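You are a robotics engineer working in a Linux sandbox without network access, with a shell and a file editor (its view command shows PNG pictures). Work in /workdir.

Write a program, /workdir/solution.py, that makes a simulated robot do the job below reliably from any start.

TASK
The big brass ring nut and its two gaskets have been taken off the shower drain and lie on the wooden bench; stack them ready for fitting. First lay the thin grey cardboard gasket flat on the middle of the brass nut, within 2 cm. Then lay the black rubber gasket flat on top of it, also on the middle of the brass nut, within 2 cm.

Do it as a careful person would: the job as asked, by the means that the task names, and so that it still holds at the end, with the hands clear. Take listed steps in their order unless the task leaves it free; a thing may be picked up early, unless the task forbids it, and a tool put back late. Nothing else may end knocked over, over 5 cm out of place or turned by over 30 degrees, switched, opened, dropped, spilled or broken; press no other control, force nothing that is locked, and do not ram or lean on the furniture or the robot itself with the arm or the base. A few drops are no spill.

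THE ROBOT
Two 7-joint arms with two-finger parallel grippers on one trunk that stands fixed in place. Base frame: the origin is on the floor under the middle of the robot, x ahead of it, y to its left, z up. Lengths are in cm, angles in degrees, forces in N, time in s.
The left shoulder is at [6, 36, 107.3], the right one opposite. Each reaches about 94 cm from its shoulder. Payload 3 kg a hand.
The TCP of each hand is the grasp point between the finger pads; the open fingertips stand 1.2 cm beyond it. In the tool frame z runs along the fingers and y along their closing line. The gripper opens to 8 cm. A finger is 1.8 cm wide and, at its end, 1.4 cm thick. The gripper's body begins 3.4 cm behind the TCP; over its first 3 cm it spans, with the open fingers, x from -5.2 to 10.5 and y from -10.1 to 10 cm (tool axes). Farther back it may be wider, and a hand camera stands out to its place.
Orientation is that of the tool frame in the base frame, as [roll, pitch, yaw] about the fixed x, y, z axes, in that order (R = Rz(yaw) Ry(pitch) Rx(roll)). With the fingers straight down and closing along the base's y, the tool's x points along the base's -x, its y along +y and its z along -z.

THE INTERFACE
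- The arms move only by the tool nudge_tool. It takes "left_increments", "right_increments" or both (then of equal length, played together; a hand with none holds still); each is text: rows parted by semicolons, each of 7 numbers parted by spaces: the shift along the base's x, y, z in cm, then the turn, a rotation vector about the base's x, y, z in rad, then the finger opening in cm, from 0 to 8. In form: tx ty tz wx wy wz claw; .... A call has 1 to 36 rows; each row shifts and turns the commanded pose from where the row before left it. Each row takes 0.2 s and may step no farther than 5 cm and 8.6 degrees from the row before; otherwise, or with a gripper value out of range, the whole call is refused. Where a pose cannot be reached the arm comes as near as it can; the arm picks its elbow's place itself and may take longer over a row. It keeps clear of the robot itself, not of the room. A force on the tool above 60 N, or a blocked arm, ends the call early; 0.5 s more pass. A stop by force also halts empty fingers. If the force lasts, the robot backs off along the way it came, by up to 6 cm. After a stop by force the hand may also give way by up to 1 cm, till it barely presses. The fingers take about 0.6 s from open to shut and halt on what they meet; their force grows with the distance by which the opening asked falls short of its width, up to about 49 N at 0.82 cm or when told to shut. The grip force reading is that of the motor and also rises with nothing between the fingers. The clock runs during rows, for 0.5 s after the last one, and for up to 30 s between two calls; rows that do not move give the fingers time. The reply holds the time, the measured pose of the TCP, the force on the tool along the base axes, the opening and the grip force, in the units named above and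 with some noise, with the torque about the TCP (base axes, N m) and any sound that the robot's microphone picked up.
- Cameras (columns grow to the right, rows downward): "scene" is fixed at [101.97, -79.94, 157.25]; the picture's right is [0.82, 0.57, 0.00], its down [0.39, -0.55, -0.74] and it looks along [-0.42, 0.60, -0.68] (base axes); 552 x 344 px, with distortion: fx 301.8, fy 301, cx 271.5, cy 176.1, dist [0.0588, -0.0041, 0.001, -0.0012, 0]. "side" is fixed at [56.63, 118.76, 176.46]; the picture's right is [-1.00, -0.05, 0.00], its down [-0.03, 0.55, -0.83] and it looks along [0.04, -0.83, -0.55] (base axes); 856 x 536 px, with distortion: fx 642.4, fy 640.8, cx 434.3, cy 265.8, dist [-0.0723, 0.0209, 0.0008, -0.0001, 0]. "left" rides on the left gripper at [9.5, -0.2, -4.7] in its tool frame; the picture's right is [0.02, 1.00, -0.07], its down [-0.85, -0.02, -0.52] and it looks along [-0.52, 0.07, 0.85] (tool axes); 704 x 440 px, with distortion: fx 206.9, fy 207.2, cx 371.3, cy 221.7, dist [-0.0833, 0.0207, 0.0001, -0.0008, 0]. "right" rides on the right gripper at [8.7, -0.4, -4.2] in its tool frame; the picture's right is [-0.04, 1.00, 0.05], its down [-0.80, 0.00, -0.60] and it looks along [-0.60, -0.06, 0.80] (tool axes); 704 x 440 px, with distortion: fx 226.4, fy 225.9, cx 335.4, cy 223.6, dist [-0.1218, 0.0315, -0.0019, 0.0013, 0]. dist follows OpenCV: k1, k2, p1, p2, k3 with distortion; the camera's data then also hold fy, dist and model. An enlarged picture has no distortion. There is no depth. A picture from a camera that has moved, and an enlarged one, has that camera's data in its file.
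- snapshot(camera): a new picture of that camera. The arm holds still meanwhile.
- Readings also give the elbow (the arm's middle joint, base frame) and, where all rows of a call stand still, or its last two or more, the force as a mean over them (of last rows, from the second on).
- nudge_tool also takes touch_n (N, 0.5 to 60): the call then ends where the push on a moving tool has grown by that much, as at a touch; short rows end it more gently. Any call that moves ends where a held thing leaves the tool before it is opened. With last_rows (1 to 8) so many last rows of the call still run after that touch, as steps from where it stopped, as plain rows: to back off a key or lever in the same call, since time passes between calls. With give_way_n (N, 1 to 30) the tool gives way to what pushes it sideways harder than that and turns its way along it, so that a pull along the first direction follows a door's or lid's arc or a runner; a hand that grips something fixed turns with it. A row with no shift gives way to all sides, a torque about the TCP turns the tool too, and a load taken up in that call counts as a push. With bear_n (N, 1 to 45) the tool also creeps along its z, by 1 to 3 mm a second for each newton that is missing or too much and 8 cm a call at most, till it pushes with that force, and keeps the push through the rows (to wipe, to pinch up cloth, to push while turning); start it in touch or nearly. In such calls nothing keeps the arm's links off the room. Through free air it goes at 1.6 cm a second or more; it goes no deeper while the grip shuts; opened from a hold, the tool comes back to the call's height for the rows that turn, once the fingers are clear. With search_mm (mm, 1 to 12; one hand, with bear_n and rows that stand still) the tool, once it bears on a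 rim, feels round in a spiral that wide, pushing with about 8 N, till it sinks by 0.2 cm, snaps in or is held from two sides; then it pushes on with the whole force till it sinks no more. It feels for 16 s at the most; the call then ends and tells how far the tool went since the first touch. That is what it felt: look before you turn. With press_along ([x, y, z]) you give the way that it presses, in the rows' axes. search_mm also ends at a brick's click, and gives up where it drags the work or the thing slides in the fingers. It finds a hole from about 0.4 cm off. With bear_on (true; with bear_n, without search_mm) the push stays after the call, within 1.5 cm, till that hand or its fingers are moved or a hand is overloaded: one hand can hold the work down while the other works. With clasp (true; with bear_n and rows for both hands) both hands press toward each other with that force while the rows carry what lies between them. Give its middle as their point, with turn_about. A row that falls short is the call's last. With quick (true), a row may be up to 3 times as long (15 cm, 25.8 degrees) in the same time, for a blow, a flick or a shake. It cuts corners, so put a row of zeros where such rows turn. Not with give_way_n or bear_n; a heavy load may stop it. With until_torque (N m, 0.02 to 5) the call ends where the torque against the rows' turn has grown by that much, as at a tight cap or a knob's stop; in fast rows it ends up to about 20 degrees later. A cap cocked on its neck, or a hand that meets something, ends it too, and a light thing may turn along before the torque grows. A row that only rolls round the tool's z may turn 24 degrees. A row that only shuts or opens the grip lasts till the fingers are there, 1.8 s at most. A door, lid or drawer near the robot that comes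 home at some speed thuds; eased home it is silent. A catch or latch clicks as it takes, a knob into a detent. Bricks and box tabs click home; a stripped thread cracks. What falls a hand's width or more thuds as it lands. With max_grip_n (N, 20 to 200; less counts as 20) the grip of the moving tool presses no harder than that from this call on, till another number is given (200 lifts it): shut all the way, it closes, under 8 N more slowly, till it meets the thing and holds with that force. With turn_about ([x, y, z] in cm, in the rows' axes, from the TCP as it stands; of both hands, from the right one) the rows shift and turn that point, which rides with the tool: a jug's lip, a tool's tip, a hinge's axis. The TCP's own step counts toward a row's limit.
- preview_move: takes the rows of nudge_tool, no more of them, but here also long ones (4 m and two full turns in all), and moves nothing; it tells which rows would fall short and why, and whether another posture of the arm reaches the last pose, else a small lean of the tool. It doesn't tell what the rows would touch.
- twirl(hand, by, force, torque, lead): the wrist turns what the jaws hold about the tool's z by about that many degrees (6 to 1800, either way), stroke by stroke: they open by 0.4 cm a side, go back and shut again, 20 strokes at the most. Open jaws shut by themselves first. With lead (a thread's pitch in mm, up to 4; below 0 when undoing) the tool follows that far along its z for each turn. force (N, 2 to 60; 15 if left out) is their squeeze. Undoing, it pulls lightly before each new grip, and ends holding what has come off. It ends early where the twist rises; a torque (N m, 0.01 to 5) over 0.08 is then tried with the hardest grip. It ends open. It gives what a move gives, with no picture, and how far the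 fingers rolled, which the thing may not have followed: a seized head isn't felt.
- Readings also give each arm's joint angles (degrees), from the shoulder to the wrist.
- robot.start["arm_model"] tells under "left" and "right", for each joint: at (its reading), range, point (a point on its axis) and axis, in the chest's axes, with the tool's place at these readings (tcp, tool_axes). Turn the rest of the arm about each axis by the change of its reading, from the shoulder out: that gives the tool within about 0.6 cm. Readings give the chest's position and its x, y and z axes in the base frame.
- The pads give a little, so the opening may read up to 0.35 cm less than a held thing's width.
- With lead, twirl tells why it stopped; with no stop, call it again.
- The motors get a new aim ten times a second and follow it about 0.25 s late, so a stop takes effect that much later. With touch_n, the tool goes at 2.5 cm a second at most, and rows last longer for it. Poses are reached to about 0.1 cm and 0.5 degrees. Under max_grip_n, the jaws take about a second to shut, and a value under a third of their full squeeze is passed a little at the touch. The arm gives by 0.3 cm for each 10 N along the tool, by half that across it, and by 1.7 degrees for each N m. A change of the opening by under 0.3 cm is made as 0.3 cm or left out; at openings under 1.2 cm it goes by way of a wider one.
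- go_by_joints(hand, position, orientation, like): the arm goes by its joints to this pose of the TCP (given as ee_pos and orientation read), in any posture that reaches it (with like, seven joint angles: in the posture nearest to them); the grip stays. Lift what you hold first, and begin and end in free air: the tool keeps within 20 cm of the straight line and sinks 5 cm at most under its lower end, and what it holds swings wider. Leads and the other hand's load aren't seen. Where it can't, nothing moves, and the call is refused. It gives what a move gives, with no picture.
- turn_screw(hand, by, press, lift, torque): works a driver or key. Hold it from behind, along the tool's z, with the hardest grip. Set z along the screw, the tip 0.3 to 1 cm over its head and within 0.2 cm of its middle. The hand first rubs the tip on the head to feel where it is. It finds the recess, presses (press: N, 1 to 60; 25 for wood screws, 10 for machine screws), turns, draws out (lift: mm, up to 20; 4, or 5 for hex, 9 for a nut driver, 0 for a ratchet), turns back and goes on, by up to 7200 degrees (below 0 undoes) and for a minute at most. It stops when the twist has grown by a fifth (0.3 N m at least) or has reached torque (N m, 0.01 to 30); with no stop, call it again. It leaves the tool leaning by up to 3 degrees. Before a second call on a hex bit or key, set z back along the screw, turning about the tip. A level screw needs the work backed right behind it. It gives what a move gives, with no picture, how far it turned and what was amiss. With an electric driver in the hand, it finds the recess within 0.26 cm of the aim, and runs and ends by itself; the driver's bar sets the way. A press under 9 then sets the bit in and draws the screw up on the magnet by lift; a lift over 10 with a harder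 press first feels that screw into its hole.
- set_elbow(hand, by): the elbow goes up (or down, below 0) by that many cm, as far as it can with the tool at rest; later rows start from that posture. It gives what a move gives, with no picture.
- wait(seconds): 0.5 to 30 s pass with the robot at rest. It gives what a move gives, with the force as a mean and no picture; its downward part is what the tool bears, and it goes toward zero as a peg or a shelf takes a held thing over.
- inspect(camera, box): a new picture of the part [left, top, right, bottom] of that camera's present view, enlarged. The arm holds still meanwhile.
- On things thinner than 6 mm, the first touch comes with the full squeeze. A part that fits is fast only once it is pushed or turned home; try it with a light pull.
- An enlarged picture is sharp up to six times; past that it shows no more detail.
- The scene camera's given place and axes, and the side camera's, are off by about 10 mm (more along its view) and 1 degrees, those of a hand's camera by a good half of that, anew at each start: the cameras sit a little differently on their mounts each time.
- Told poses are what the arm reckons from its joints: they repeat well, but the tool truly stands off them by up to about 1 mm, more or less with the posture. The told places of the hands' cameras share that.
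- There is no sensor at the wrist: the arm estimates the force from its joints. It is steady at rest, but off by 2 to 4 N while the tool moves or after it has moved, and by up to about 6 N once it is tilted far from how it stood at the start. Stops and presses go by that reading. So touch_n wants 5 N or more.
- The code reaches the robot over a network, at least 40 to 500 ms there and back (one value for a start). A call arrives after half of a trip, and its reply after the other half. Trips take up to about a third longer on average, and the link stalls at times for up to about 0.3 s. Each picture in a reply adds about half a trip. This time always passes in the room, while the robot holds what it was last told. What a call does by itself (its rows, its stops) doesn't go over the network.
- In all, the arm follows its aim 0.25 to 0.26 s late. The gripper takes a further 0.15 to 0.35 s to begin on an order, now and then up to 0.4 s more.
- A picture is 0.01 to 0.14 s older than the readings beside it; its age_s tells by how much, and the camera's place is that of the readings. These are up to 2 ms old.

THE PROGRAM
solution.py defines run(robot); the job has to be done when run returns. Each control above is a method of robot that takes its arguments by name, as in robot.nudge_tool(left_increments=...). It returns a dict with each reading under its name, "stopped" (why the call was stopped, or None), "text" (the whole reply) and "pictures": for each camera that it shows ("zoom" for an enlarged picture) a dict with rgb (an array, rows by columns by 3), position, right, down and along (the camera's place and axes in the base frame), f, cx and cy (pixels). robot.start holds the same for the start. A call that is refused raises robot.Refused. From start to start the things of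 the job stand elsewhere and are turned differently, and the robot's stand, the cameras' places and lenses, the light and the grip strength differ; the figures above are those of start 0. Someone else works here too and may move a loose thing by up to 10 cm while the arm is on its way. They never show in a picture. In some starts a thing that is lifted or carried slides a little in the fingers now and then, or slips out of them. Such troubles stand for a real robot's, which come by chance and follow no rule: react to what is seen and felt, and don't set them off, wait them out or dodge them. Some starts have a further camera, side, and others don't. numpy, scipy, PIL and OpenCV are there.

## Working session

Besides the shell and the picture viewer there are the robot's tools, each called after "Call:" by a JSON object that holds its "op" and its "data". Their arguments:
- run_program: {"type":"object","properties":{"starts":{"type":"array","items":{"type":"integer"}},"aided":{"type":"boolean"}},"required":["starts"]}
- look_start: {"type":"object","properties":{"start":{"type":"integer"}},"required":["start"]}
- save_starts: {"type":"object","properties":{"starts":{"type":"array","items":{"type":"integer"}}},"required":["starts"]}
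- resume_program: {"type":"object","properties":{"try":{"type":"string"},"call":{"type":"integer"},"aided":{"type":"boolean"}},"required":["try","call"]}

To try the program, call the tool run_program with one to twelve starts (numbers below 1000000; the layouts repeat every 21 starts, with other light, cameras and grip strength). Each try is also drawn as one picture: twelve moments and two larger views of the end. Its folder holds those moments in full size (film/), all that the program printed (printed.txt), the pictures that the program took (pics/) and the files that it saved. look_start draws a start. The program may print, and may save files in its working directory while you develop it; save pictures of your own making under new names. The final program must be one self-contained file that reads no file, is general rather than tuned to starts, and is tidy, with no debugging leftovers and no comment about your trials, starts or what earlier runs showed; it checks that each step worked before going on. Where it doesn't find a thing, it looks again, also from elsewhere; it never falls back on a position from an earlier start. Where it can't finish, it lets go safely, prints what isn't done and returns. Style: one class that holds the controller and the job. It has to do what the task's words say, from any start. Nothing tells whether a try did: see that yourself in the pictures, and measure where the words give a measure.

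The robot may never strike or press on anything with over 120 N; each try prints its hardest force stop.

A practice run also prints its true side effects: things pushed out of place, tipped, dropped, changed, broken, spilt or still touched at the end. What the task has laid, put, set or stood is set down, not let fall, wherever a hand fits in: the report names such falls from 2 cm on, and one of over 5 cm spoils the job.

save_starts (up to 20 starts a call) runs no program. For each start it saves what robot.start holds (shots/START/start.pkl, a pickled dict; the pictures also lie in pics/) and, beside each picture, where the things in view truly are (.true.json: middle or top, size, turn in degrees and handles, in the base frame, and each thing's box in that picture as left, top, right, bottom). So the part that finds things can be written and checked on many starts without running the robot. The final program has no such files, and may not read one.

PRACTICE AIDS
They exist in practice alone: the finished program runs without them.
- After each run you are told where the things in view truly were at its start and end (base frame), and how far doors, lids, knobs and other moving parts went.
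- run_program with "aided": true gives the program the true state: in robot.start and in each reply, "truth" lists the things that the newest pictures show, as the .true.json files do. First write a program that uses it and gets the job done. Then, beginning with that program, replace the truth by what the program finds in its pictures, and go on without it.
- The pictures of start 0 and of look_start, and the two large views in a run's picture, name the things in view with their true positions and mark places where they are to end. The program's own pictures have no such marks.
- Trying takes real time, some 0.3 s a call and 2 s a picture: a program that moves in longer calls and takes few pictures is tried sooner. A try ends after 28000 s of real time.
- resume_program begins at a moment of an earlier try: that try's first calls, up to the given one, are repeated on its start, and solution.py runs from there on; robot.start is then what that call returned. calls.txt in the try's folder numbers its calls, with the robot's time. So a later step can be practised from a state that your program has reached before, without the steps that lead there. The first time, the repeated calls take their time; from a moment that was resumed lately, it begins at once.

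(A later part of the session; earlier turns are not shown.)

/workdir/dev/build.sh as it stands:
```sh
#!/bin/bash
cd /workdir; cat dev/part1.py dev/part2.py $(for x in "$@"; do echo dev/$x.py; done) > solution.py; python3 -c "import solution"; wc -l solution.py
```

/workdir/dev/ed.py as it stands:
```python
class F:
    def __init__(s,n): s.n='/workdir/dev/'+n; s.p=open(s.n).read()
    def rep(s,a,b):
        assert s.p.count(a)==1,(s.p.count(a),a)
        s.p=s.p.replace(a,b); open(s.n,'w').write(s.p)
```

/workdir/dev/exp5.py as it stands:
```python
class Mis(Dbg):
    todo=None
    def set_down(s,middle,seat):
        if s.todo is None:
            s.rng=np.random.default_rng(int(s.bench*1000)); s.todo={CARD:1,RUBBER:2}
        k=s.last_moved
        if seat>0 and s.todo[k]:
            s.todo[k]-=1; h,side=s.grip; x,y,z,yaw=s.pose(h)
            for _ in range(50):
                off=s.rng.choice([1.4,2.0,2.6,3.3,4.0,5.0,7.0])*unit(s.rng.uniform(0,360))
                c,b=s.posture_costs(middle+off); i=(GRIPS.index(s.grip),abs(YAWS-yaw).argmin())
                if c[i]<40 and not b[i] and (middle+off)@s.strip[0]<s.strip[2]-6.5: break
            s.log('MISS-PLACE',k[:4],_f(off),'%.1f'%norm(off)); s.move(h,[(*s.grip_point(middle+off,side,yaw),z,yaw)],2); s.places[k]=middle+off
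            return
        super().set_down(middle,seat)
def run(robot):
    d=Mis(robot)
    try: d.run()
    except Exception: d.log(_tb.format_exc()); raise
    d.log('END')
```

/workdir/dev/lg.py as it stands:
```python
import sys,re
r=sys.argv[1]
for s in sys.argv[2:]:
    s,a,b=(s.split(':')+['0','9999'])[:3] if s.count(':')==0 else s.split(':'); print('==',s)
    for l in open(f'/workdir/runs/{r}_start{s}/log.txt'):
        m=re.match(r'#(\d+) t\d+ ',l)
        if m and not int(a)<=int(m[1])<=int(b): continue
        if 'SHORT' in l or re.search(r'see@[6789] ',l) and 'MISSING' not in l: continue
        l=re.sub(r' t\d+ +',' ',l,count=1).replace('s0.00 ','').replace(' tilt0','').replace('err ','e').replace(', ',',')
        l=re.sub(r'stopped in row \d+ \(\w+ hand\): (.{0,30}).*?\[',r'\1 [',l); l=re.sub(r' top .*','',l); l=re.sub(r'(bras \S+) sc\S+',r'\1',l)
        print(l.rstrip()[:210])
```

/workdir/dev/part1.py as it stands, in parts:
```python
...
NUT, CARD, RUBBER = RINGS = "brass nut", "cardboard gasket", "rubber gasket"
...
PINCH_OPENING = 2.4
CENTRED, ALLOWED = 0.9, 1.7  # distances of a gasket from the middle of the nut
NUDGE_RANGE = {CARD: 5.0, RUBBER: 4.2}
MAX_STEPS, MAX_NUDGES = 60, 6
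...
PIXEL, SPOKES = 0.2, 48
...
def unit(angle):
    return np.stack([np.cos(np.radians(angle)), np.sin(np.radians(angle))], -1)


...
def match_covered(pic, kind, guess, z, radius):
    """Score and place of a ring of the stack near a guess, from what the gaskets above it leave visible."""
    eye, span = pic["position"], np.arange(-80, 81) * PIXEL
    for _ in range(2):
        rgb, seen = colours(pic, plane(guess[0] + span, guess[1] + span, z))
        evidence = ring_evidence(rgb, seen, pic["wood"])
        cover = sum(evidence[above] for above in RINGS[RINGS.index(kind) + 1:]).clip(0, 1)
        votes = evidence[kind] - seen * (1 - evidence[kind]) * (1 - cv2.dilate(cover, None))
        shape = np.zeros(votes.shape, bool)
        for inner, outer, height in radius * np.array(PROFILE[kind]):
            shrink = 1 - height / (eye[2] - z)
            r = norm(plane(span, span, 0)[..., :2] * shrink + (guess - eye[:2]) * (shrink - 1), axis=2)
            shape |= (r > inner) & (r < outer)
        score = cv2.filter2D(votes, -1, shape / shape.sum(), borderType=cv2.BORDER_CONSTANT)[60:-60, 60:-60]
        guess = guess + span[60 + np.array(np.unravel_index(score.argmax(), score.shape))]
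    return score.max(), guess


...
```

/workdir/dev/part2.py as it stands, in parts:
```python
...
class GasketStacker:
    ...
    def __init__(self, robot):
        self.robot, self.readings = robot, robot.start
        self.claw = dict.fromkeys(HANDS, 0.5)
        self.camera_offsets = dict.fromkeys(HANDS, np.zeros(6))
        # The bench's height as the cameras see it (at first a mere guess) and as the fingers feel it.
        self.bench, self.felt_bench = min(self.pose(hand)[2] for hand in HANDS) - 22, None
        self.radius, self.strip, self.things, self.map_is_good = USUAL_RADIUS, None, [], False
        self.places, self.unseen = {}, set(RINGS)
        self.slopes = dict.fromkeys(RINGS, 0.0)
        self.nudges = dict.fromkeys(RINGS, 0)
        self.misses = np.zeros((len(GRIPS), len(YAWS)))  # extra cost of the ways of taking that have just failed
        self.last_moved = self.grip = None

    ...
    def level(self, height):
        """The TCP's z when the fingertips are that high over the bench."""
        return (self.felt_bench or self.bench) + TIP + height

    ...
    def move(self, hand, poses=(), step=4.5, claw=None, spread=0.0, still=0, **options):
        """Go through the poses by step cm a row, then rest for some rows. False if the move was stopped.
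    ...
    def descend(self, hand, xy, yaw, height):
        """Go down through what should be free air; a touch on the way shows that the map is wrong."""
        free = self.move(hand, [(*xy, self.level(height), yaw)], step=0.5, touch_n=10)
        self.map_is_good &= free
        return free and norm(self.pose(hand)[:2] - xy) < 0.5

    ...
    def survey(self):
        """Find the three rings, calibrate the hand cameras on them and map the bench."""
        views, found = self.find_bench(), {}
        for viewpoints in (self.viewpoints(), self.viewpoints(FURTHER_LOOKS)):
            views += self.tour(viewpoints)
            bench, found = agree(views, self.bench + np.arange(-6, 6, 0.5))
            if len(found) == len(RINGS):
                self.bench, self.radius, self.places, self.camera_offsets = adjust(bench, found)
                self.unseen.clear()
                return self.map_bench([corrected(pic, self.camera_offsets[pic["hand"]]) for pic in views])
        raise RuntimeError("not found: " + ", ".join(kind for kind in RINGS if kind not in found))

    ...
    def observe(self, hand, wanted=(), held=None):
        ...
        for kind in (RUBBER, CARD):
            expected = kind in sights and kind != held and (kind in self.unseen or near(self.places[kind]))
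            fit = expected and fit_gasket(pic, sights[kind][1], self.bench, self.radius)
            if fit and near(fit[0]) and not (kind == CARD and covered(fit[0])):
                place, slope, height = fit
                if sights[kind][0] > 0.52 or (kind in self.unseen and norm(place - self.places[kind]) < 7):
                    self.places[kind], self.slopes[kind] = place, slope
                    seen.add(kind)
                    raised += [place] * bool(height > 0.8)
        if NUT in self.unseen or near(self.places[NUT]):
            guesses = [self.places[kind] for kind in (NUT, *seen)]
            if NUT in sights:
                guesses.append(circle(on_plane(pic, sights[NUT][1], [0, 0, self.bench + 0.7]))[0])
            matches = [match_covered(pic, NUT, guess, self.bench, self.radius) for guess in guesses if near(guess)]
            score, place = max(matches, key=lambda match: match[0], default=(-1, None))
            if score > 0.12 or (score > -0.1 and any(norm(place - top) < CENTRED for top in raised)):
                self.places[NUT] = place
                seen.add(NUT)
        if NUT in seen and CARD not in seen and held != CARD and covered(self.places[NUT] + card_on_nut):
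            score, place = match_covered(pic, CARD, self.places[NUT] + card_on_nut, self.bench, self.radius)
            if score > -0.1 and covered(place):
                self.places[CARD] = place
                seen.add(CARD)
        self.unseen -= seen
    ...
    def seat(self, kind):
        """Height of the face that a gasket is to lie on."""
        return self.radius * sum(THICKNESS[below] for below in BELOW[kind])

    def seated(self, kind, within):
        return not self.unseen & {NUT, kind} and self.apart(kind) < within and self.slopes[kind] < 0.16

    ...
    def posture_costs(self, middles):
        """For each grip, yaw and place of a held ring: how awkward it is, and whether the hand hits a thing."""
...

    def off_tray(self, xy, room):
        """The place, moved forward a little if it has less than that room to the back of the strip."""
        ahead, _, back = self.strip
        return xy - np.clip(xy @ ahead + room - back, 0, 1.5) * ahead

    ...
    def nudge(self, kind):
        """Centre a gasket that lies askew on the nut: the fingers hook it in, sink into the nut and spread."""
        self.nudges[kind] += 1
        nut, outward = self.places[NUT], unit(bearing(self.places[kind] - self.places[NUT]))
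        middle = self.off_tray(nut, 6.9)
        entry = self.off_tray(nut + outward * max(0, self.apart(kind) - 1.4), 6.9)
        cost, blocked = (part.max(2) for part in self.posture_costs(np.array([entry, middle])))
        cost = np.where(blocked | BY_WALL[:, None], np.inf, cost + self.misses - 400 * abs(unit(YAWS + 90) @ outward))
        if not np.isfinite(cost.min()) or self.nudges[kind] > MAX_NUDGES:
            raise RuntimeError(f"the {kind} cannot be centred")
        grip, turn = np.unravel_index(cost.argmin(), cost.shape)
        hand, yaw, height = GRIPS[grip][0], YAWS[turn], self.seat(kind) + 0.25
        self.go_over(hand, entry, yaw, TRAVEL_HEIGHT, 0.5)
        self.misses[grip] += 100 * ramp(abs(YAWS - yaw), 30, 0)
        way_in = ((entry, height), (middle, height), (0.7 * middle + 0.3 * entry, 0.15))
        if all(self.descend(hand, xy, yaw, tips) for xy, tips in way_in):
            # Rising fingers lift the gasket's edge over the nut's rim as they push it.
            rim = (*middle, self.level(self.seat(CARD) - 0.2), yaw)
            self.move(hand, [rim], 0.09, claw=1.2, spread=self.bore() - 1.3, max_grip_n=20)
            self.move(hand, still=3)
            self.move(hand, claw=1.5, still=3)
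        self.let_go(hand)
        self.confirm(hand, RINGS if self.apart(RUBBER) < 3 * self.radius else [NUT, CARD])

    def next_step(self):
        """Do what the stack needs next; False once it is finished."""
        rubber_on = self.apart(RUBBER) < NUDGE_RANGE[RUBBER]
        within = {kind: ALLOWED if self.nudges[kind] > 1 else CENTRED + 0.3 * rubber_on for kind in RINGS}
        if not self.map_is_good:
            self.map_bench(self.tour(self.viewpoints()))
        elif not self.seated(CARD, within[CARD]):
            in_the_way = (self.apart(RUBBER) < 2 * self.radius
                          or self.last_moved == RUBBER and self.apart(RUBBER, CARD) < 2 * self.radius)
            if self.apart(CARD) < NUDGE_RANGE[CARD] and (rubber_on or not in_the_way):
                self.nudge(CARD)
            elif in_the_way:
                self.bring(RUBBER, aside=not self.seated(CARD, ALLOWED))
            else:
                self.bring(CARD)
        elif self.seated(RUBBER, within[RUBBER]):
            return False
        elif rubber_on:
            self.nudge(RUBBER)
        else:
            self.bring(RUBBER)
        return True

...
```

```bash
cd /workdir; python3 dev/lg.py 026 2 26 3:40:999 114:60:150 18:40:999 | grep -v "pinch ok\|set_down"
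```

```text
== 2
#32 map z 72.78 R 5.09 {'bras': [70.4,14.4],'card': [58.2,47.9],'rubb': [63.3,-11.5]} strip [6.0,52.0,82.0] [[68.1,-29.5,3.0,15.2,0.0],[59.1,27.5,3.2,12.2,0.0],[61.8,71.0,5.5,18.0,4.0]] cpu 8.3
#32 PLAN card  ('left',-1) 33 [57.9,47.8,0.3,-45.0] -> [70.4,14.4,1.2,-30.0]
#42 see@3 bras [70.4,14.4] [e0.12 h0.6] | card(held) [70.4,14.3] sc0.00 [e0.08 h2.8]
#42 MISS-PLACE card [1.7,1.1] 2.0
#46 see@13 bras [72.0,19.4] [e0.19 h0.6] | card [72.6,16.6] s0.21 sc0.70 [e0.10 h1.1 tilt12] | rubb [63.4,-11.5] s0.01 sc0.94 [e0.20 h0.1]
#46 NUDGE card 2.9
#55 spread to 4.85 of 4.99 yaw 15
#57 see@13 bras [72.0,19.4] [e0.23 h0.6] | card [72.0,19.4] s0.04 sc0.93 [e0.03 h1.3]
#57 PLAN rubb  ('left',0) 21 [63.2,-11.7,0.3,-15.0] -> [72.0,19.4,1.4,0.0]
#68 see@3 bras [71.9,19.4] [e0.13 h0.6] | card [72.1,19.4] s0.04 sc0.00 [e0.12 h1.3] | rubb(held) [72.0,19.4] sc0.45 [e0.23 h3.0]
#68 MISS-PLACE rubb [-3.3,-0.2] 3.3
#72 see@13 bras [71.8,19.3] [e0.06 h0.6] | card [72.0,19.3] s0.04 sc0.66 [e0.08 h1.3] | rubb [68.6,19.1] s0.20 sc0.79 [e0.14 h1.2 tilt13]
#72 NUDGE rubb 3.2
#81 spread to 4.0 of 4.99 yaw 30
#83 see@13 bras [72.0,19.3] [e0.23 h0.6] | card [72.7,20.1] s0.04 sc0.71 [e0.05 h1.3] | rubb [70.8,18.7] s0.07 sc0.84 [e0.17 h1.3 tilt3]
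#83 NUDGE rubb 1.3
#92 spread to 4.53 of 4.99 yaw -15
#94 see@13 bras [72.2,19.5] [e0.17 h0.6] | card [72.9,19.1] s0.04 sc0.62 [e0.27 h1.3] | rubb [71.5,19.4] s0.03 sc0.85 [e0.24 h1.4]
#96 END
== 26
#32 map z 75.20 R 5.12 {'bras': [74.7,-10.9],'card': [61.2,5.1],'rubb': [58.1,-13.7]} strip [-6.5,53.0,82.5] [[62.8,-37.0,6.2,11.0,0.0]] cpu 8.0
#32 PLAN card  ('right',1) 12 [61.5,5.7,0.3,15.0] -> [74.7,-10.9,1.2,15.0]
#40 pinch MISS z 76.36 ask 0.93 w 1.5 g 1.4
#43 see@12 card [61.2,5.2] s0.01 sc0.72 [e0.04 h0.0] | rubb [58.1,-13.6] s0.01 sc0.60 [e0.09 h0.1]
#43 PLAN card  ('right',1) 12 [61.5,5.7,0.3,45.0] -> [74.7,-10.9,1.2,15.0]
#54 see@3 bras [74.8,-10.8] [e0.12 h0.7] | card(held) [74.7,-10.9] s0.02 sc0.00 [e0.07 h2.9 tilt1]
#54 MISS-PLACE card [0.2,5.0] 5.0
#58 see@13 bras [74.9,-11.0] [e0.13 h0.7] | card [74.9,-5.8] s0.18 sc0.58 [e0.03 h0.9 tilt10]
#58 PLAN card  ('right',1) 5 [73.9,-6.3,1.2,15.0] -> [74.8,-11.0,1.2,15.0]
#69 see@3 bras [74.8,-10.8] [e0.12 h0.7] | card(held) [74.8,-11.0] s0.21 sc0.00 [e0.07 h3.7 tilt9]
#73 see@13 bras [74.8,-11.0] [e0.08 h0.7] | card [74.8,-10.6] s0.03 sc0.61 [e0.11 h1.4]
#73 PLAN rubb  ('right',0) 12 [57.9,-13.6,0.3,0.0] -> [74.8,-11.0,1.4,0.0]
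#84 see@3 bras [74.8,-10.8] [e0.12 h0.6] | card [75.0,-10.6] s0.03 sc0.00 [e0.23 h1.3] | rubb(held) [74.8,-10.8] sc0.00 [e0.06 h3.0]
#84 MISS-PLACE rubb [-3.8,3.2] 5.0
#88 see@13 bras [74.7,-10.8] [e0.12 h0.6] | card MISSING [75.0,-10.6] s0.03 sc0.00 [e0.15 h1.3] | rubb [71.2,-7.4] s0.22 sc0.76 [e0.09 h1.1 tilt10]
#91 see@27 card MISSING [75.0,-10.6] s0.03 sc0.00 [e0.15 h1.3] | rubb [71.0,-7.4] s0.16 sc0.78 [e0.10 h1.1 tilt10]
#93 see@27 bras [74.6,-11.0] [e0.25 h0.6] | card [74.8,-10.6] s0.03 sc0.39 [e0.12 h1.3] | rubb [71.1,-7.4] s0.21 sc0.71 [e0.04 h1.1 tilt10]
#93 PLAN rubb  ('right',1) 5 [70.5,-7.5,1.4,45.0] -> [65.2,-0.9,1.4,45.0]
#96 see@7 bras [74.4,-10.7] [e0.47 h0.6] | rubb MISSING [71.1,-7.4] s0.21 sc0.00 [e0.04 h1.1 tilt10]
#98 see@13 bras [74.6,-10.9] [e0.22 h0.6] | card MISSING [74.8,-10.6] s0.03 sc0.00 [e0.12 h1.3] | rubb [71.1,-7.4] s0.21 sc0.58 [e0.03 h1.1 tilt10]
#101 see@27 card [75.0,-10.6] s0.12 sc0.33 [e0.15 h1.3] | rubb [71.0,-7.4] s0.15 sc0.77 [e0.07 h1.1 tilt10]
#101 PLAN rubb  ('left',-1) 5 [70.5,-7.4,1.4,-135.0] -> [65.2,-0.8,1.4,-135.0]
#115 see@13 bras [74.9,-10.9] [e0.10 h0.6] | card [74.9,-10.5] s0.01 sc0.72 [e0.17 h1.3] | rubb [65.1,-0.6] s0.01 sc0.94 [e0.04 h0.1]
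#117 END
== 3
#42 see@3 bras [76.7,8.4] [e0.35 h0.7] | card(held) [76.6,8.0] sc0.34 [e0.06 h3.0 tilt1]
#42 MISS-PLACE card [-0.2,-2.0] 2.0
#46 see@13 bras [76.9,8.2] [e0.14 h0.7] | card [76.5,6.5] s0.07 sc0.83 [e0.05 h1.3 tilt2]
#46 NUDGE card 1.8
#55 spread to 5.53 of 5.63 yaw -15
#57 see@13 bras [76.7,8.4] [e0.26 h0.7] | card [76.6,8.4] sc0.73 [e0.20 h1.3]
#57 PLAN rubb  ('left',0) 12 [60.6,3.7,0.3,15.0] -> [76.7,8.4,1.5,0.0]
#68 see@3 bras [76.7,8.4] [e0.26 h0.7] | card [76.8,8.4] sc0.00 [e0.23 h1.3] | rubb(held) [76.6,8.4] sc0.00 [e0.04 h3.0]
#68 MISS-PLACE rubb [-0.7,3.2] 3.3
#72 see@13 bras [76.7,8.4] [e0.22 h0.7] | card [76.6,8.2] sc0.52 [e0.07 h1.4] | rubb [75.9,11.6] s0.23 sc0.68 [e0.12 h1.2 tilt11]
#72 NUDGE rubb 3.3
#81 spread to 4.91 of 5.63 yaw 15
#83 see@13 bras [77.9,8.6] [e0.27 h0.7] | card [75.4,8.2] sc0.67 [e0.17 h1.5 tilt2] | rubb [76.6,9.0] s0.03 sc0.52 [e0.07 h1.3 tilt2]
#83 NUDGE card 2.5
#92 spread to 5.16 of 5.63 yaw -15
#94 see@13 bras [78.1,8.1] [e0.30 h0.7] | card [76.8,8.8] sc0.62 [e0.13 h1.5 tilt2] | rubb [78.1,8.7] s0.04 sc0.55 [e0.16 h1.7 tilt1]
#96 END
== 114
#61 see@13 bras [59.5,12.6] [e0.11 h0.6] | card [59.8,12.6] s0.03 sc0.87 [e0.19 h1.3]
#61 PLAN rubb  ('right',0) 17 [66.9,-10.9,0.3,120.0] -> [59.5,12.6,1.5,120.0]
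#73 see@3 bras [59.7,12.4] [e0.39 h0.6] | card [59.6,12.6] s0.03 sc0.00 [e0.06 h1.3] | rubb(held) [59.5,12.5] s0.02 sc0.00 [e0.07 h2.9 tilt13]
#73 MISS-PLACE rubb [6.8,-1.7] 7.0
#77 see@13 bras [59.7,12.6] [e0.30 h0.6] | card [59.5,12.6] s0.01 sc0.48 [e0.07 h1.3] | rubb [66.4,10.9] s0.24 sc0.71 [e0.03 h1.0 tilt11]
#77 PLAN rubb  ('left',-1) 4 [67.4,10.1,1.5,0.0] -> [72.1,5.9,1.5,0.0]
#92 see@13 bras [59.5,12.6] [e0.11 h0.6] | card [59.9,13.1] s0.02 sc0.45 [e0.27 h1.3] | rubb [72.1,5.3] s0.01 sc0.97 [e0.18 h0.1]
#92 PLAN rubb  ('left',0) 9 [71.9,5.9,1.5,15.0] -> [59.5,12.6,1.5,15.0]
#103 see@3 bras [59.5,12.8] [e0.17 h0.6] | card [59.9,12.9] s0.02 sc0.00 [e0.21 h1.3] | rubb(held) [59.4,12.7] s0.01 sc0.00 [e0.22 h3.1 tilt1]
#103 MISS-PLACE rubb [2.9,-1.5] 3.3
#107 see@13 bras [59.5,12.6] [e0.11 h0.6] | card [59.7,13.1] s0.02 sc0.62 [e0.21 h1.3] | rubb [62.3,11.4] s0.18 sc0.81 [e0.07 h1.2 tilt8]
#107 NUDGE rubb 3.0
#116 spread to 5.55 of 5.69 yaw 60
#118 see@13 bras [59.5,12.6] [e0.06 h0.6] | card [59.9,12.5] s0.02 sc0.60 [e0.21 h1.3] | rubb [62.2,11.7] s0.17 sc0.82 [e0.21 h1.1 tilt6]
#118 NUDGE rubb 2.8
#128 spread to 5.62 of 5.69 yaw 75
#130 see@13 bras [59.4,12.8] [e0.24 h0.6] | card [60.0,12.6] s0.02 sc0.54 [e0.09 h1.3] | rubb [62.2,12.0] s0.17 sc0.79 [e0.19 h1.1 tilt6]
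#130 NUDGE rubb 2.9
#137 STOP the force on the tool changed  [59.8,12.7,0.4,-105.2] w 0.49 g 0.1 {'touch_n': 10}
#139 see@13 bras [59.5,12.6] [e0.15 h0.6] | card [60.1,12.4] s0.02 sc0.56 [e0.18 h1.3] | rubb [62.5,11.6] s0.16 sc0.73 [e0.21 h1.1 tilt7]
== 18
#44 see@13 card [62.5,21.6] sc0.96 [e0.04 h0.0]
#44 PLAN card  ('right',-1) 34 [63.0,22.1,0.3,-45.0] -> [75.8,-7.6,1.3,-15.0]
#55 see@3 bras [76.0,-7.7] [e0.17 h0.6] | card(held) [75.8,-7.6] s0.01 sc0.36 [e0.04 h2.9]
#55 MISS-PLACE card [0.0,5.0] 5.0
#59 see@13 bras [76.1,-7.5] [e0.22 h0.6] | card [76.1,-2.7] s0.17 sc0.75 [e0.13 h1.0 tilt10]
#59 NUDGE card 4.8
#68 spread to 5.57 of 5.69 yaw -0
#70 see@13 bras [76.2,-7.4] [e0.28 h0.6] | card [75.7,-7.4] s0.01 sc0.82 [e0.09 h1.3]
#70 PLAN rubb  ('right',0) 23 [72.4,-36.0,0.3,30.0] -> [76.2,-7.4,1.5,0.0]
#81 see@3 bras [76.0,-7.4] [e0.10 h0.6] | card [75.7,-7.4] s0.01 sc0.00 [e0.09 h1.3] | rubb(held) [76.2,-7.4] s0.01 sc0.00 [e0.02 h3.0 tilt1]
#81 MISS-PLACE rubb [-2.6,-0.3] 2.6
#85 see@13 bras MISSING [76.0,-7.4] sc0.00 [e0.10 h0.6] | card MISSING [75.7,-7.4] s0.01 sc0.55 [e0.09 h1.3] | rubb [73.4,-7.7] s0.05 sc0.83 [e0.17 h1.3]
#88 see@27 bras MISSING [76.0,-7.4] sc0.00 [e0.10 h0.6] | card MISSING [75.7,-7.4] s0.01 sc0.60 [e0.09 h1.3] | rubb [73.5,-7.8] s0.08 sc0.80 [e0.16 h1.3]
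#90 see@27 bras MISSING [76.0,-7.4] sc0.00 [e0.10 h0.6] | card MISSING [75.7,-7.4] s0.01 sc0.59 [e0.09 h1.3] | rubb [73.6,-7.8] s0.01 sc0.83 [e0.28 h1.3]
#93 see@27 bras MISSING [76.0,-7.4] sc0.00 [e0.10 h0.6] | card MISSING [75.7,-7.4] s0.01 sc0.63 [e0.09 h1.3] | rubb [73.4,-7.8] s0.02 sc0.81 [e0.14 h1.3]
#95 see@27 bras MISSING [76.0,-7.4] sc0.00 [e0.10 h0.6] | card MISSING [75.7,-7.4] s0.01 sc0.59 [e0.09 h1.3] | rubb [73.7,-8.0] s0.03 sc0.82 [e0.45 h1.3]
#98 see@27 bras [76.4,-7.6] [e0.55 h0.6] | card [75.8,-7.6] s0.01 sc0.57 [e0.11 h1.3] | rubb [73.4,-7.8] s0.03 sc0.80 [e0.14 h1.3]
#98 NUDGE rubb 3.0
#106 spread to 4.98 of 5.69 yaw -0
#108 see@13 bras [76.2,-7.6] [e0.06 h0.6] | card [77.0,-7.8] s0.01 sc0.55 [e0.16 h1.3] | rubb [74.6,-7.5] s0.13 sc0.72 [e0.16 h1.1 tilt1]
#108 NUDGE rubb 1.7
#117 spread to 4.77 of 5.69 yaw 0
#119 see@13 bras [76.3,-7.5] [e0.04 h0.6] | card [76.9,-7.7] s0.01 sc0.52 [e0.12 h1.3] | rubb [74.7,-7.5] s0.05 sc0.76 [e0.18 h1.3 tilt1]
#121 END
```

```bash
cd /workdir/dev
python3 - <<'EOF'
from ed import F
b=F('part2.py')
b.p=b.p.replace(", 6.9)",")"); 
b.rep("def off_tray(self, xy, room):","def off_tray(self, xy, room=7.1):")
b.rep('''        cost, blocked = (part.max(2) for part in self.posture_costs(np.array([entry, middle])))
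''','''        end = self.off_tray(self.nut_home + (nut - self.nut_home) / max(1, norm(nut - self.nut_home) / (ASTRAY - 1)))
        cost, blocked = (part.max(2) for part in self.posture_costs(np.array([entry, *np.linspace(middle, end, 4)])))
''')
b.rep('''        """Centre a gasket that lies askew on the nut: the fingers hook it in, sink into the nut and spread."""
''','''        """Centre a gasket that lies askew on the nut: the fingers hook it in, sink into the nut and spread.

        If the nut has strayed from its first place, they then slide it back toward there.
        """
''')
b.rep('''            self.move(hand, still=3)
            self.move(hand, claw=1.5, still=3)
''','''            self.move(hand, still=3)
            if norm(end - middle) > 0.5:
                self.descend(hand, end, yaw, 0.6)
            self.move(hand, claw=1.5, still=3)
''')
b.rep("self.level(self.seat(CARD) - 0.2)","self.level(self.seat(CARD) - 0.3)")
b.rep('''        elif self.seated(RUBBER, within[RUBBER]):
''','''        elif norm(self.places[NUT] - self.nut_home) > ASTRAY and self.nudges[CARD] < 4:
            self.nudge(CARD)
        elif self.seated(RUBBER, within[RUBBER]):
''')
b.rep("CENTRED + 0.3 * rubber_on","CENTRED + 0.4 * rubber_on")
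b.rep("self.places, self.unseen = {}, set(RINGS)","self.places, self.unseen, self.nut_home = {}, set(RINGS), None")
b.rep('''                self.unseen.clear()
''','''                self.unseen, self.nut_home = set(), self.places[NUT]
''')
b.rep("raised += [place] * bool(height > 0.8)","raised += [place, self.places[NUT]] * bool(height > 0.8)")
b.rep("any(norm(place - top) < CENTRED for top in raised)","any(norm(place - hint) < 0.9 for hint in raised)")
a=F('part1.py')
a.rep("CENTRED, ALLOWED = 0.9, 1.7  # distances of a gasket from the middle of the nut\nNUDGE_RANGE = {CARD: 5.0, RUBBER: 4.2}",
"CENTRED, ALLOWED = 1.1, 1.7  # distances of a gasket from the middle of the nut\nNUDGE_RANGE = {CARD: 5.0, RUBBER: 4.2}\nASTRAY = 4.4  # distance of the nut from where it lay at first")
a.rep('''    eye, span = pic["position"], np.arange(-80, 81) * PIXEL
''','''    eye, span, rim = pic["position"], np.arange(-80, 81) * PIXEL, 60 if kind == NUT else 72
''')
a.rep("[60:-60, 60:-60]","[rim:-rim, rim:-rim]")
a.rep("span[60 + np","span[rim + np")
e=F('exp5.py')
e.rep("{CARD:1,RUBBER:2}","{CARD:1,RUBBER:0}")
e.rep("[1.4,2.0,2.6,3.3,4.0,5.0,7.0])*unit(s.rng.uniform(0,360))","[1.4,2.0,2.6,3.3,4.0])*unit(s.rng.uniform(150,210))")
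EOF
./build.sh debug exp5
```

```text
1003 solution.py
```

Call:
{"op": "run_program", "data": {"starts": [2,5,3,18,20,26,108,123,127,119], "aided": true}}

```text
start 2: the program ran to its end; ended at 152 s after 74 calls; force stops 0; side effects: none; picture: runs/027_start2/film.png
truly, at the start (base frame, cm): cardboard gasket middle [58.2, 48.0, 74.0], turned 42.0 degrees; brass lock nut middle [70.3, 14.4, 74.5], turned 69.0 degrees; flat rubber gasket middle [63.2, -11.4, 74.0], turned -122.0 degrees; medium pvc pipe middle [58.9, 27.5, 79.6], turned 111.0 degrees; long pvc pipe middle [67.9, -29.5, 81.0], turned -36.0 degrees; measuring jug middle [61.9, 72.2, 80.7], turned 89.0 degrees
truly, at the end (base frame, cm): cardboard gasket middle [70.0, 14.8, 75.2], turned 61.0 degrees; brass lock nut middle [70.4, 14.5, 74.5], turned 69.0 degrees; flat rubber gasket middle [70.1, 14.6, 75.4], turned -120.0 degrees; measuring jug middle [61.9, 72.2, 80.7], turned 89.0 degrees
The cardboard gasket lies flat, 0.7 cm from the middle of the nut.
The rubber gasket lies flat, 0.4 cm from the middle of the nut.

start 5: the program ran to its end; ended at 208 s after 99 calls; force stops 0; side effects: none; picture: runs/027_start5/film.png
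truly, at the start (base frame, cm): cardboard gasket middle [61.2, 5.1, 75.2], turned -133.0 degrees; brass lock nut middle [74.8, -10.9, 75.8], turned -117.0 degrees; flat rubber gasket middle [58.1, -13.7, 75.3], turned 71.0 degrees; lid middle [62.8, -37.1, 84.8], turned -66.0 degrees; washing soda tub middle [62.8, -37.1, 80.0], turned -66.0 degrees
truly, at the end (base frame, cm): cardboard gasket middle [74.6, -10.8, 76.5], turned 171.0 degrees; brass lock nut middle [74.9, -10.8, 75.8], turned -117.0 degrees; flat rubber gasket middle [75.1, -10.6, 76.7], turned 74.0 degrees; lid middle [62.8, -37.1, 84.8], turned -66.0 degrees; washing soda tub middle [62.8, -37.1, 80.0], turned -66.0 degrees
The cardboard gasket lies flat, 0.4 cm from the middle of the nut.
The rubber gasket lies flat, 0.3 cm from the middle of the nut.

start 3: the program ran to its end; ended at 183 s after 74 calls; force stops 0; side effects: none; picture: runs/027_start3/film.png
truly, at the start (base frame, cm): cardboard gasket middle [68.7, 34.2, 80.3], turned 123.0 degrees; brass lock nut middle [76.8, 8.1, 80.9], turned 102.0 degrees; flat rubber gasket middle [61.0, 3.0, 80.4], turned -101.0 degrees; measuring jug middle [58.4, 58.9, 87.4], turned 147.0 degrees; long pvc pipe middle [57.1, 20.4, 87.9], turned -30.0 degrees
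truly, at the end (base frame, cm): cardboard gasket middle [76.3, 8.1, 81.6], turned 149.0 degrees; brass lock nut middle [76.5, 8.2, 80.9], turned 97.0 degrees; flat rubber gasket middle [76.2, 8.4, 81.9], turned -111.0 degrees; measuring jug middle [58.4, 58.9, 87.4], turned 147.0 degrees
The cardboard gasket lies flat, 0.2 cm from the middle of the nut.
The rubber gasket lies flat, 0.2 cm from the middle of the nut.

start 18: the program ran to its end; ended at 215 s after 86 calls; force stops 0; side effects: none; picture: runs/027_start18/film.png
truly, at the start (base frame, cm): cardboard gasket middle [62.1, 21.3, 80.5], turned -148.0 degrees; brass lock nut middle [75.9, -7.6, 81.1], turned 51.0 degrees; flat rubber gasket middle [72.2, -36.4, 80.6], turned 147.0 degrees; short pvc pipe middle [62.5, 4.9, 85.6], turned 54.0 degrees; medium pvc pipe middle [68.9, -53.1, 86.6], turned -125.0 degrees; measuring jug middle [60.6, 47.4, 88.2], turned 160.0 degrees
truly, at the end (base frame, cm): cardboard gasket middle [74.8, -7.4, 81.8], turned -111.0 degrees; brass lock nut middle [75.9, -7.6, 81.1], turned 51.0 degrees; flat rubber gasket middle [75.5, -7.5, 82.1], turned 178.0 degrees; measuring jug middle [60.6, 47.4, 88.2], turned 160.0 degrees; medium pvc pipe middle [68.9, -53.1, 86.6], turned -125.0 degrees
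The cardboard gasket lies flat, 1.5 cm from the middle of the nut.
The rubber gasket lies flat, 0.8 cm from the middle of the nut.

start 20: the program ran to its end; ended at 199 s after 87 calls; force stops 0; side effects: none; picture: runs/027_start20/film.png
truly, at the start (base frame, cm): cardboard gasket middle [61.7, 24.3, 82.8], turned -176.0 degrees; brass lock nut middle [78.8, -17.7, 83.4], turned -13.0 degrees; flat rubber gasket middle [63.4, -40.3, 82.9], turned -82.0 degrees; long pvc pipe middle [70.0, 9.5, 90.6], turned -81.0 degrees; long pvc pipe middle [80.7, 0.9, 90.6], turned 139.0 degrees; lid middle [78.4, 35.8, 93.9], turned -102.0 degrees; washing soda tub middle [78.4, 35.8, 88.4], turned -102.0 degrees
truly, at the end (base frame, cm): cardboard gasket middle [78.2, -17.3, 84.2], turned -150.0 degrees; brass lock nut middle [78.6, -17.4, 83.4], turned -2.0 degrees; flat rubber gasket middle [78.6, -17.3, 84.4], turned -82.0 degrees
The cardboard gasket lies flat, 0.4 cm from the middle of the nut.
The rubber gasket lies flat, 0.4 cm from the middle of the nut.

start 26: the program ran to its end; ended at 326 s after 159 calls; force stops 1, the hardest at 60 N; side effects: none; picture: runs/027_start26/film.png
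truly, at the start (base frame, cm): cardboard gasket middle [61.2, 5.0, 75.2], turned -133.0 degrees; brass lock nut middle [74.8, -10.9, 75.8], turned -117.0 degrees; flat rubber gasket middle [58.1, -13.7, 75.3], turned 71.0 degrees; lid middle [62.8, -37.1, 84.8], turned -66.0 degrees; washing soda tub middle [62.8, -37.1, 80.0], turned -66.0 degrees
truly, at the end (base frame, cm): cardboard gasket middle [73.9, -11.0, 76.4], turned -123.0 degrees; brass lock nut middle [74.8, -11.0, 75.8], turned -117.0 degrees; flat rubber gasket middle [74.5, -10.9, 76.7], turned 43.0 degrees; lid middle [62.8, -37.1, 84.8], turned -66.0 degrees; washing soda tub middle [62.8, -37.1, 80.0], turned -66.0 degrees
The cardboard gasket lies flat, 1.2 cm from the middle of the nut.
The rubber gasket lies flat, 0.6 cm from the middle of the nut.

start 108: the program ran to its end; ended at 197 s after 85 calls; force stops 0; side effects: none; picture: runs/027_start108/film.png
truly, at the start (base frame, cm): cardboard gasket middle [68.7, 34.2, 80.3], turned 123.0 degrees; brass lock nut middle [76.8, 8.1, 80.9], turned 102.0 degrees; flat rubber gasket middle [61.0, 3.0, 80.4], turned -101.0 degrees; long pvc pipe middle [57.1, 20.4, 87.9], turned -30.0 degrees; measuring jug middle [58.4, 58.9, 87.4], turned 147.0 degrees
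truly, at the end (base frame, cm): cardboard gasket middle [76.1, 8.1, 81.6], turned 168.0 degrees; brass lock nut middle [77.1, 7.9, 80.9], turned 100.0 degrees; flat rubber gasket middle [77.1, 8.0, 81.9], turned -58.0 degrees; measuring jug middle [58.4, 58.9, 87.4], turned 147.0 degrees
The cardboard gasket lies flat, 1.3 cm from the middle of the nut.
The rubber gasket lies flat, 0.4 cm from the middle of the nut.

start 123: the program ran to its end; ended at 189 s after 86 calls; force stops 0; side effects: none; picture: runs/027_start123/film.png
truly, at the start (base frame, cm): cardboard gasket middle [62.1, 21.3, 80.5], turned -148.0 degrees; brass lock nut middle [75.9, -7.6, 81.1], turned 51.0 degrees; flat rubber gasket middle [72.2, -36.5, 80.6], turned 147.0 degrees; short pvc pipe middle [62.5, 4.9, 85.6], turned 54.0 degrees; medium pvc pipe middle [68.9, -53.1, 86.6], turned -125.0 degrees; measuring jug middle [60.7, 47.4, 88.2], turned 160.0 degrees
truly, at the end (base frame, cm): cardboard gasket middle [75.5, -7.2, 81.8], turned -113.0 degrees; brass lock nut middle [75.9, -7.5, 81.1], turned 50.0 degrees; flat rubber gasket middle [75.8, -7.5, 82.1], turned 117.0 degrees; measuring jug middle [60.7, 47.4, 88.2], turned 160.0 degrees; medium pvc pipe middle [68.9, -53.1, 86.6], turned -125.0 degrees
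The cardboard gasket lies flat, 0.6 cm from the middle of the nut.
The rubber gasket lies flat, 0.3 cm from the middle of the nut.

start 127: the program ran to its end; ended at 281 s after 128 calls; force stops 9, the hardest at 184 N; side effects: rubber gasket is still touched; rubber gasket doesn't lie flat; picture: runs/027_start127/film.png
truly, at the start (base frame, cm): cardboard gasket middle [77.6, 47.1, 73.7], turned -119.0 degrees; brass lock nut middle [74.5, 25.3, 74.2], turned 135.0 degrees; flat rubber gasket middle [66.3, -12.2, 73.8], turned -113.0 degrees; long pvc pipe middle [63.9, 10.1, 80.8], turned 47.0 degrees; lid middle [63.5, 66.4, 83.7], turned -104.0 degrees; washing soda tub middle [63.5, 66.4, 78.7], turned -104.0 degrees
truly, at the end (base frame, cm): cardboard gasket middle [73.8, 25.5, 74.9], turned -89.0 degrees; brass lock nut middle [74.5, 25.3, 74.2], turned 134.0 degrees; flat rubber gasket middle [75.7, 10.6, 74.1], turned -48.0 degrees; long pvc pipe middle [63.9, 10.1, 80.8], turned 47.0 degrees; flat steel drain key middle [107.0, 8.9, 85.9], turned -151.0 degrees; steel drain strainer middle [106.6, 9.1, 87.3], turned -152.0 degrees; inner caulking nut middle [107.3, 8.7, 85.6], turned -152.0 degrees; brass shower drain middle [107.5, 8.6, 85.0], turned -152.0 degrees
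Stopped: the left arm is blocked
The hands could not be taken clear: the left arm is blocked
The cardboard gasket lies flat, 0.9 cm from the middle of the nut.
Not done: the rubber gasket does not lie flat on the middle of the nut.

start 119: the program ran to its end; ended at 167 s after 75 calls; force stops 0; side effects: none; picture: runs/027_start119/film.png
truly, at the start (base frame, cm): cardboard gasket middle [74.1, 22.2, 82.0], turned 56.0 degrees; brass lock nut middle [66.3, 5.8, 82.6], turned 121.0 degrees; flat rubber gasket middle [75.0, -11.3, 82.1], turned -118.0 degrees; measuring jug middle [67.9, -36.7, 89.3], turned -52.0 degrees; short pvc pipe middle [80.9, 3.1, 87.2], turned -34.0 degrees
truly, at the end (base frame, cm): cardboard gasket middle [66.3, 6.0, 83.4], turned 60.0 degrees; brass lock nut middle [66.5, 5.8, 82.6], turned 120.0 degrees; flat rubber gasket middle [66.2, 5.6, 83.6], turned -122.0 degrees; measuring jug middle [67.9, -36.7, 89.3], turned -52.0 degrees
The cardboard gasket lies flat, 0.5 cm from the middle of the nut.
The rubber gasket lies flat, 0.3 cm from the middle of the nut.
```

```bash
cd /workdir; grep -v "see@" runs/027_start127/log.txt | sed -n '1p;14,60p' | cut -c1-260; echo; grep -B4 -A3 "STOP.*force" runs/027_start26/log.txt | cut -c1-260
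```

```text
#32 t55 map z 72.73 R 5.10 {'bras': [74.4, 25.2], 'card': [77.6, 47.0], 'rubb': [66.3, -12.3]} strip [3.0, 56.0, 86.0] [[63.7, 10.0, 3.0, 15.2, 0.0], [63.0, 65.8, 6.2, 11.6, 0.0]] cpu 6.8
#91 t210   pinch ok z 74.85 ask 5.71 w 5.25 g 0.1
#95 t216 PLAN rubb  ('left', 1) 2 [75.3, 10.2, 0.3, -15.0] -> [75.2, 11.7, 1.4, -15.0] top 1 edge 19.7 cpu 0.1
#103 t236   pinch ok z 74.80 ask 0.93 w 1.12 g 15.4
#105 t238   set_down
#109 t244 PLAN rubb  ('left', 0) 10 [75.4, 11.8, 1.4, -30.0] -> [74.7, 25.3, 1.4, 0.0] top 1 edge 18.4 cpu 0.2
#117 t267   pinch ok z 74.81 ask 5.71 w 5.25 g 0.0
#118 t268   STOP stopped in row 3 (left hand): the force on the tool passed its limit at 184 N (the reading [75.7, 12.2, 1.2, -30.1] w 5.35 g 0.0 {}
#118 t268 PLAN rubb aside ('left', 0) 1 [75.2, 11.8, 1.4, -30.0] -> [75.2, 11.8, 1.4, -30.0] top 1 edge 19.7 cpu 0.2
#119 t269   STOP stopped in row 2 (left hand): the force on the tool passed its limit at 87 N (the readings [75.7, 12.6, 1.3, -30.0] w 5.64 g 0.1 {}
#121 t274   STOP stopped in row 3 (left hand): the force on the tool passed its limit at 69 N (the readings [75.8, 12.8, 1.3, -30.0] w 2.51 g 9.4 {}
#123 t276   STOP stopped in row 2 (left hand): the force on the tool passed its limit at 66 N (the readings [75.7, 12.8, 1.4, -29.8] w 2.48 g 5.9 {}
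#124 t278   STOP stopped in row 2 (left hand): the force on the tool passed its limit at 60 N (the readings [75.6, 12.8, 1.5, -29.7] w 2.44 g 2.6 {}
#125 t278   STOP stopped in row 1 (left hand): the force on the tool passed its limit at 60 N (the readings [75.7, 12.8, 1.4, -29.8] w 2.44 g 2.7 {}
#126 t279   STOP stopped in row 1 (left hand): the force on the tool passed its limit at 60 N (the readings [75.6, 12.8, 1.4, -29.8] w 2.41 g 1.2 {}
#127 t280   STOP stopped in row 1 (left hand): the force on the tool passed its limit at 60 N (the readings [75.6, 12.8, 1.4, -29.7] w 2.44 g 3.5 {}
#128 t281   STOP stopped in row 1 (left hand): the force on the tool passed its limit at 60 N (the readings [75.6, 12.8, 1.4, -29.5] w 2.44 g 2.8 {}
#128 t281 END

#32 t52 map z 74.76 R 5.12 {'bras': [74.7, -10.9], 'card': [61.3, 5.1], 'rubb': [58.1, -13.7]} strip [-6.5, 53.0, 82.5] [[62.8, -37.0, 6.2, 11.0, 0.0]] cpu 7.9
#32 t52 PLAN card  ('right', 1) 12 [61.4, 5.7, 0.3, 15.0] -> [74.6, -10.9, 1.2, 15.0] top 1 edge 7.4 cpu 0.1
#36 t76   see@6 card [61.2, 5.1] s0.02 sc0.40 [err 0.09 h0.4 tilt0]
#40 t87   pinch ok z 76.36 ask 0.93 w 1.1 g 29.1
#41 t88   STOP stopped in row 2 (right hand): the force on the tool passed its limit at 60 N (the reading [60.0, 9.4, 0.2, 14.6] w 0.82 g 0.1 {}
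#44 t91   see@13 card [61.2, 5.1] s0.01 sc0.74 [err 0.08 h0.0 tilt0] | rubb [58.1, -13.7] s0.00 sc0.65 [err 0.05 h0.1 tilt0]
#44 t91 PLAN card  ('right', 1) 12 [61.4, 5.7, 0.3, 15.0] -> [74.6, -10.9, 1.2, 15.0] top 1 edge 7.4 cpu 0.1
#48 t100   see@6 card [61.1, 5.0] s0.02 sc0.41 [err 0.11 h0.0 tilt0]
```

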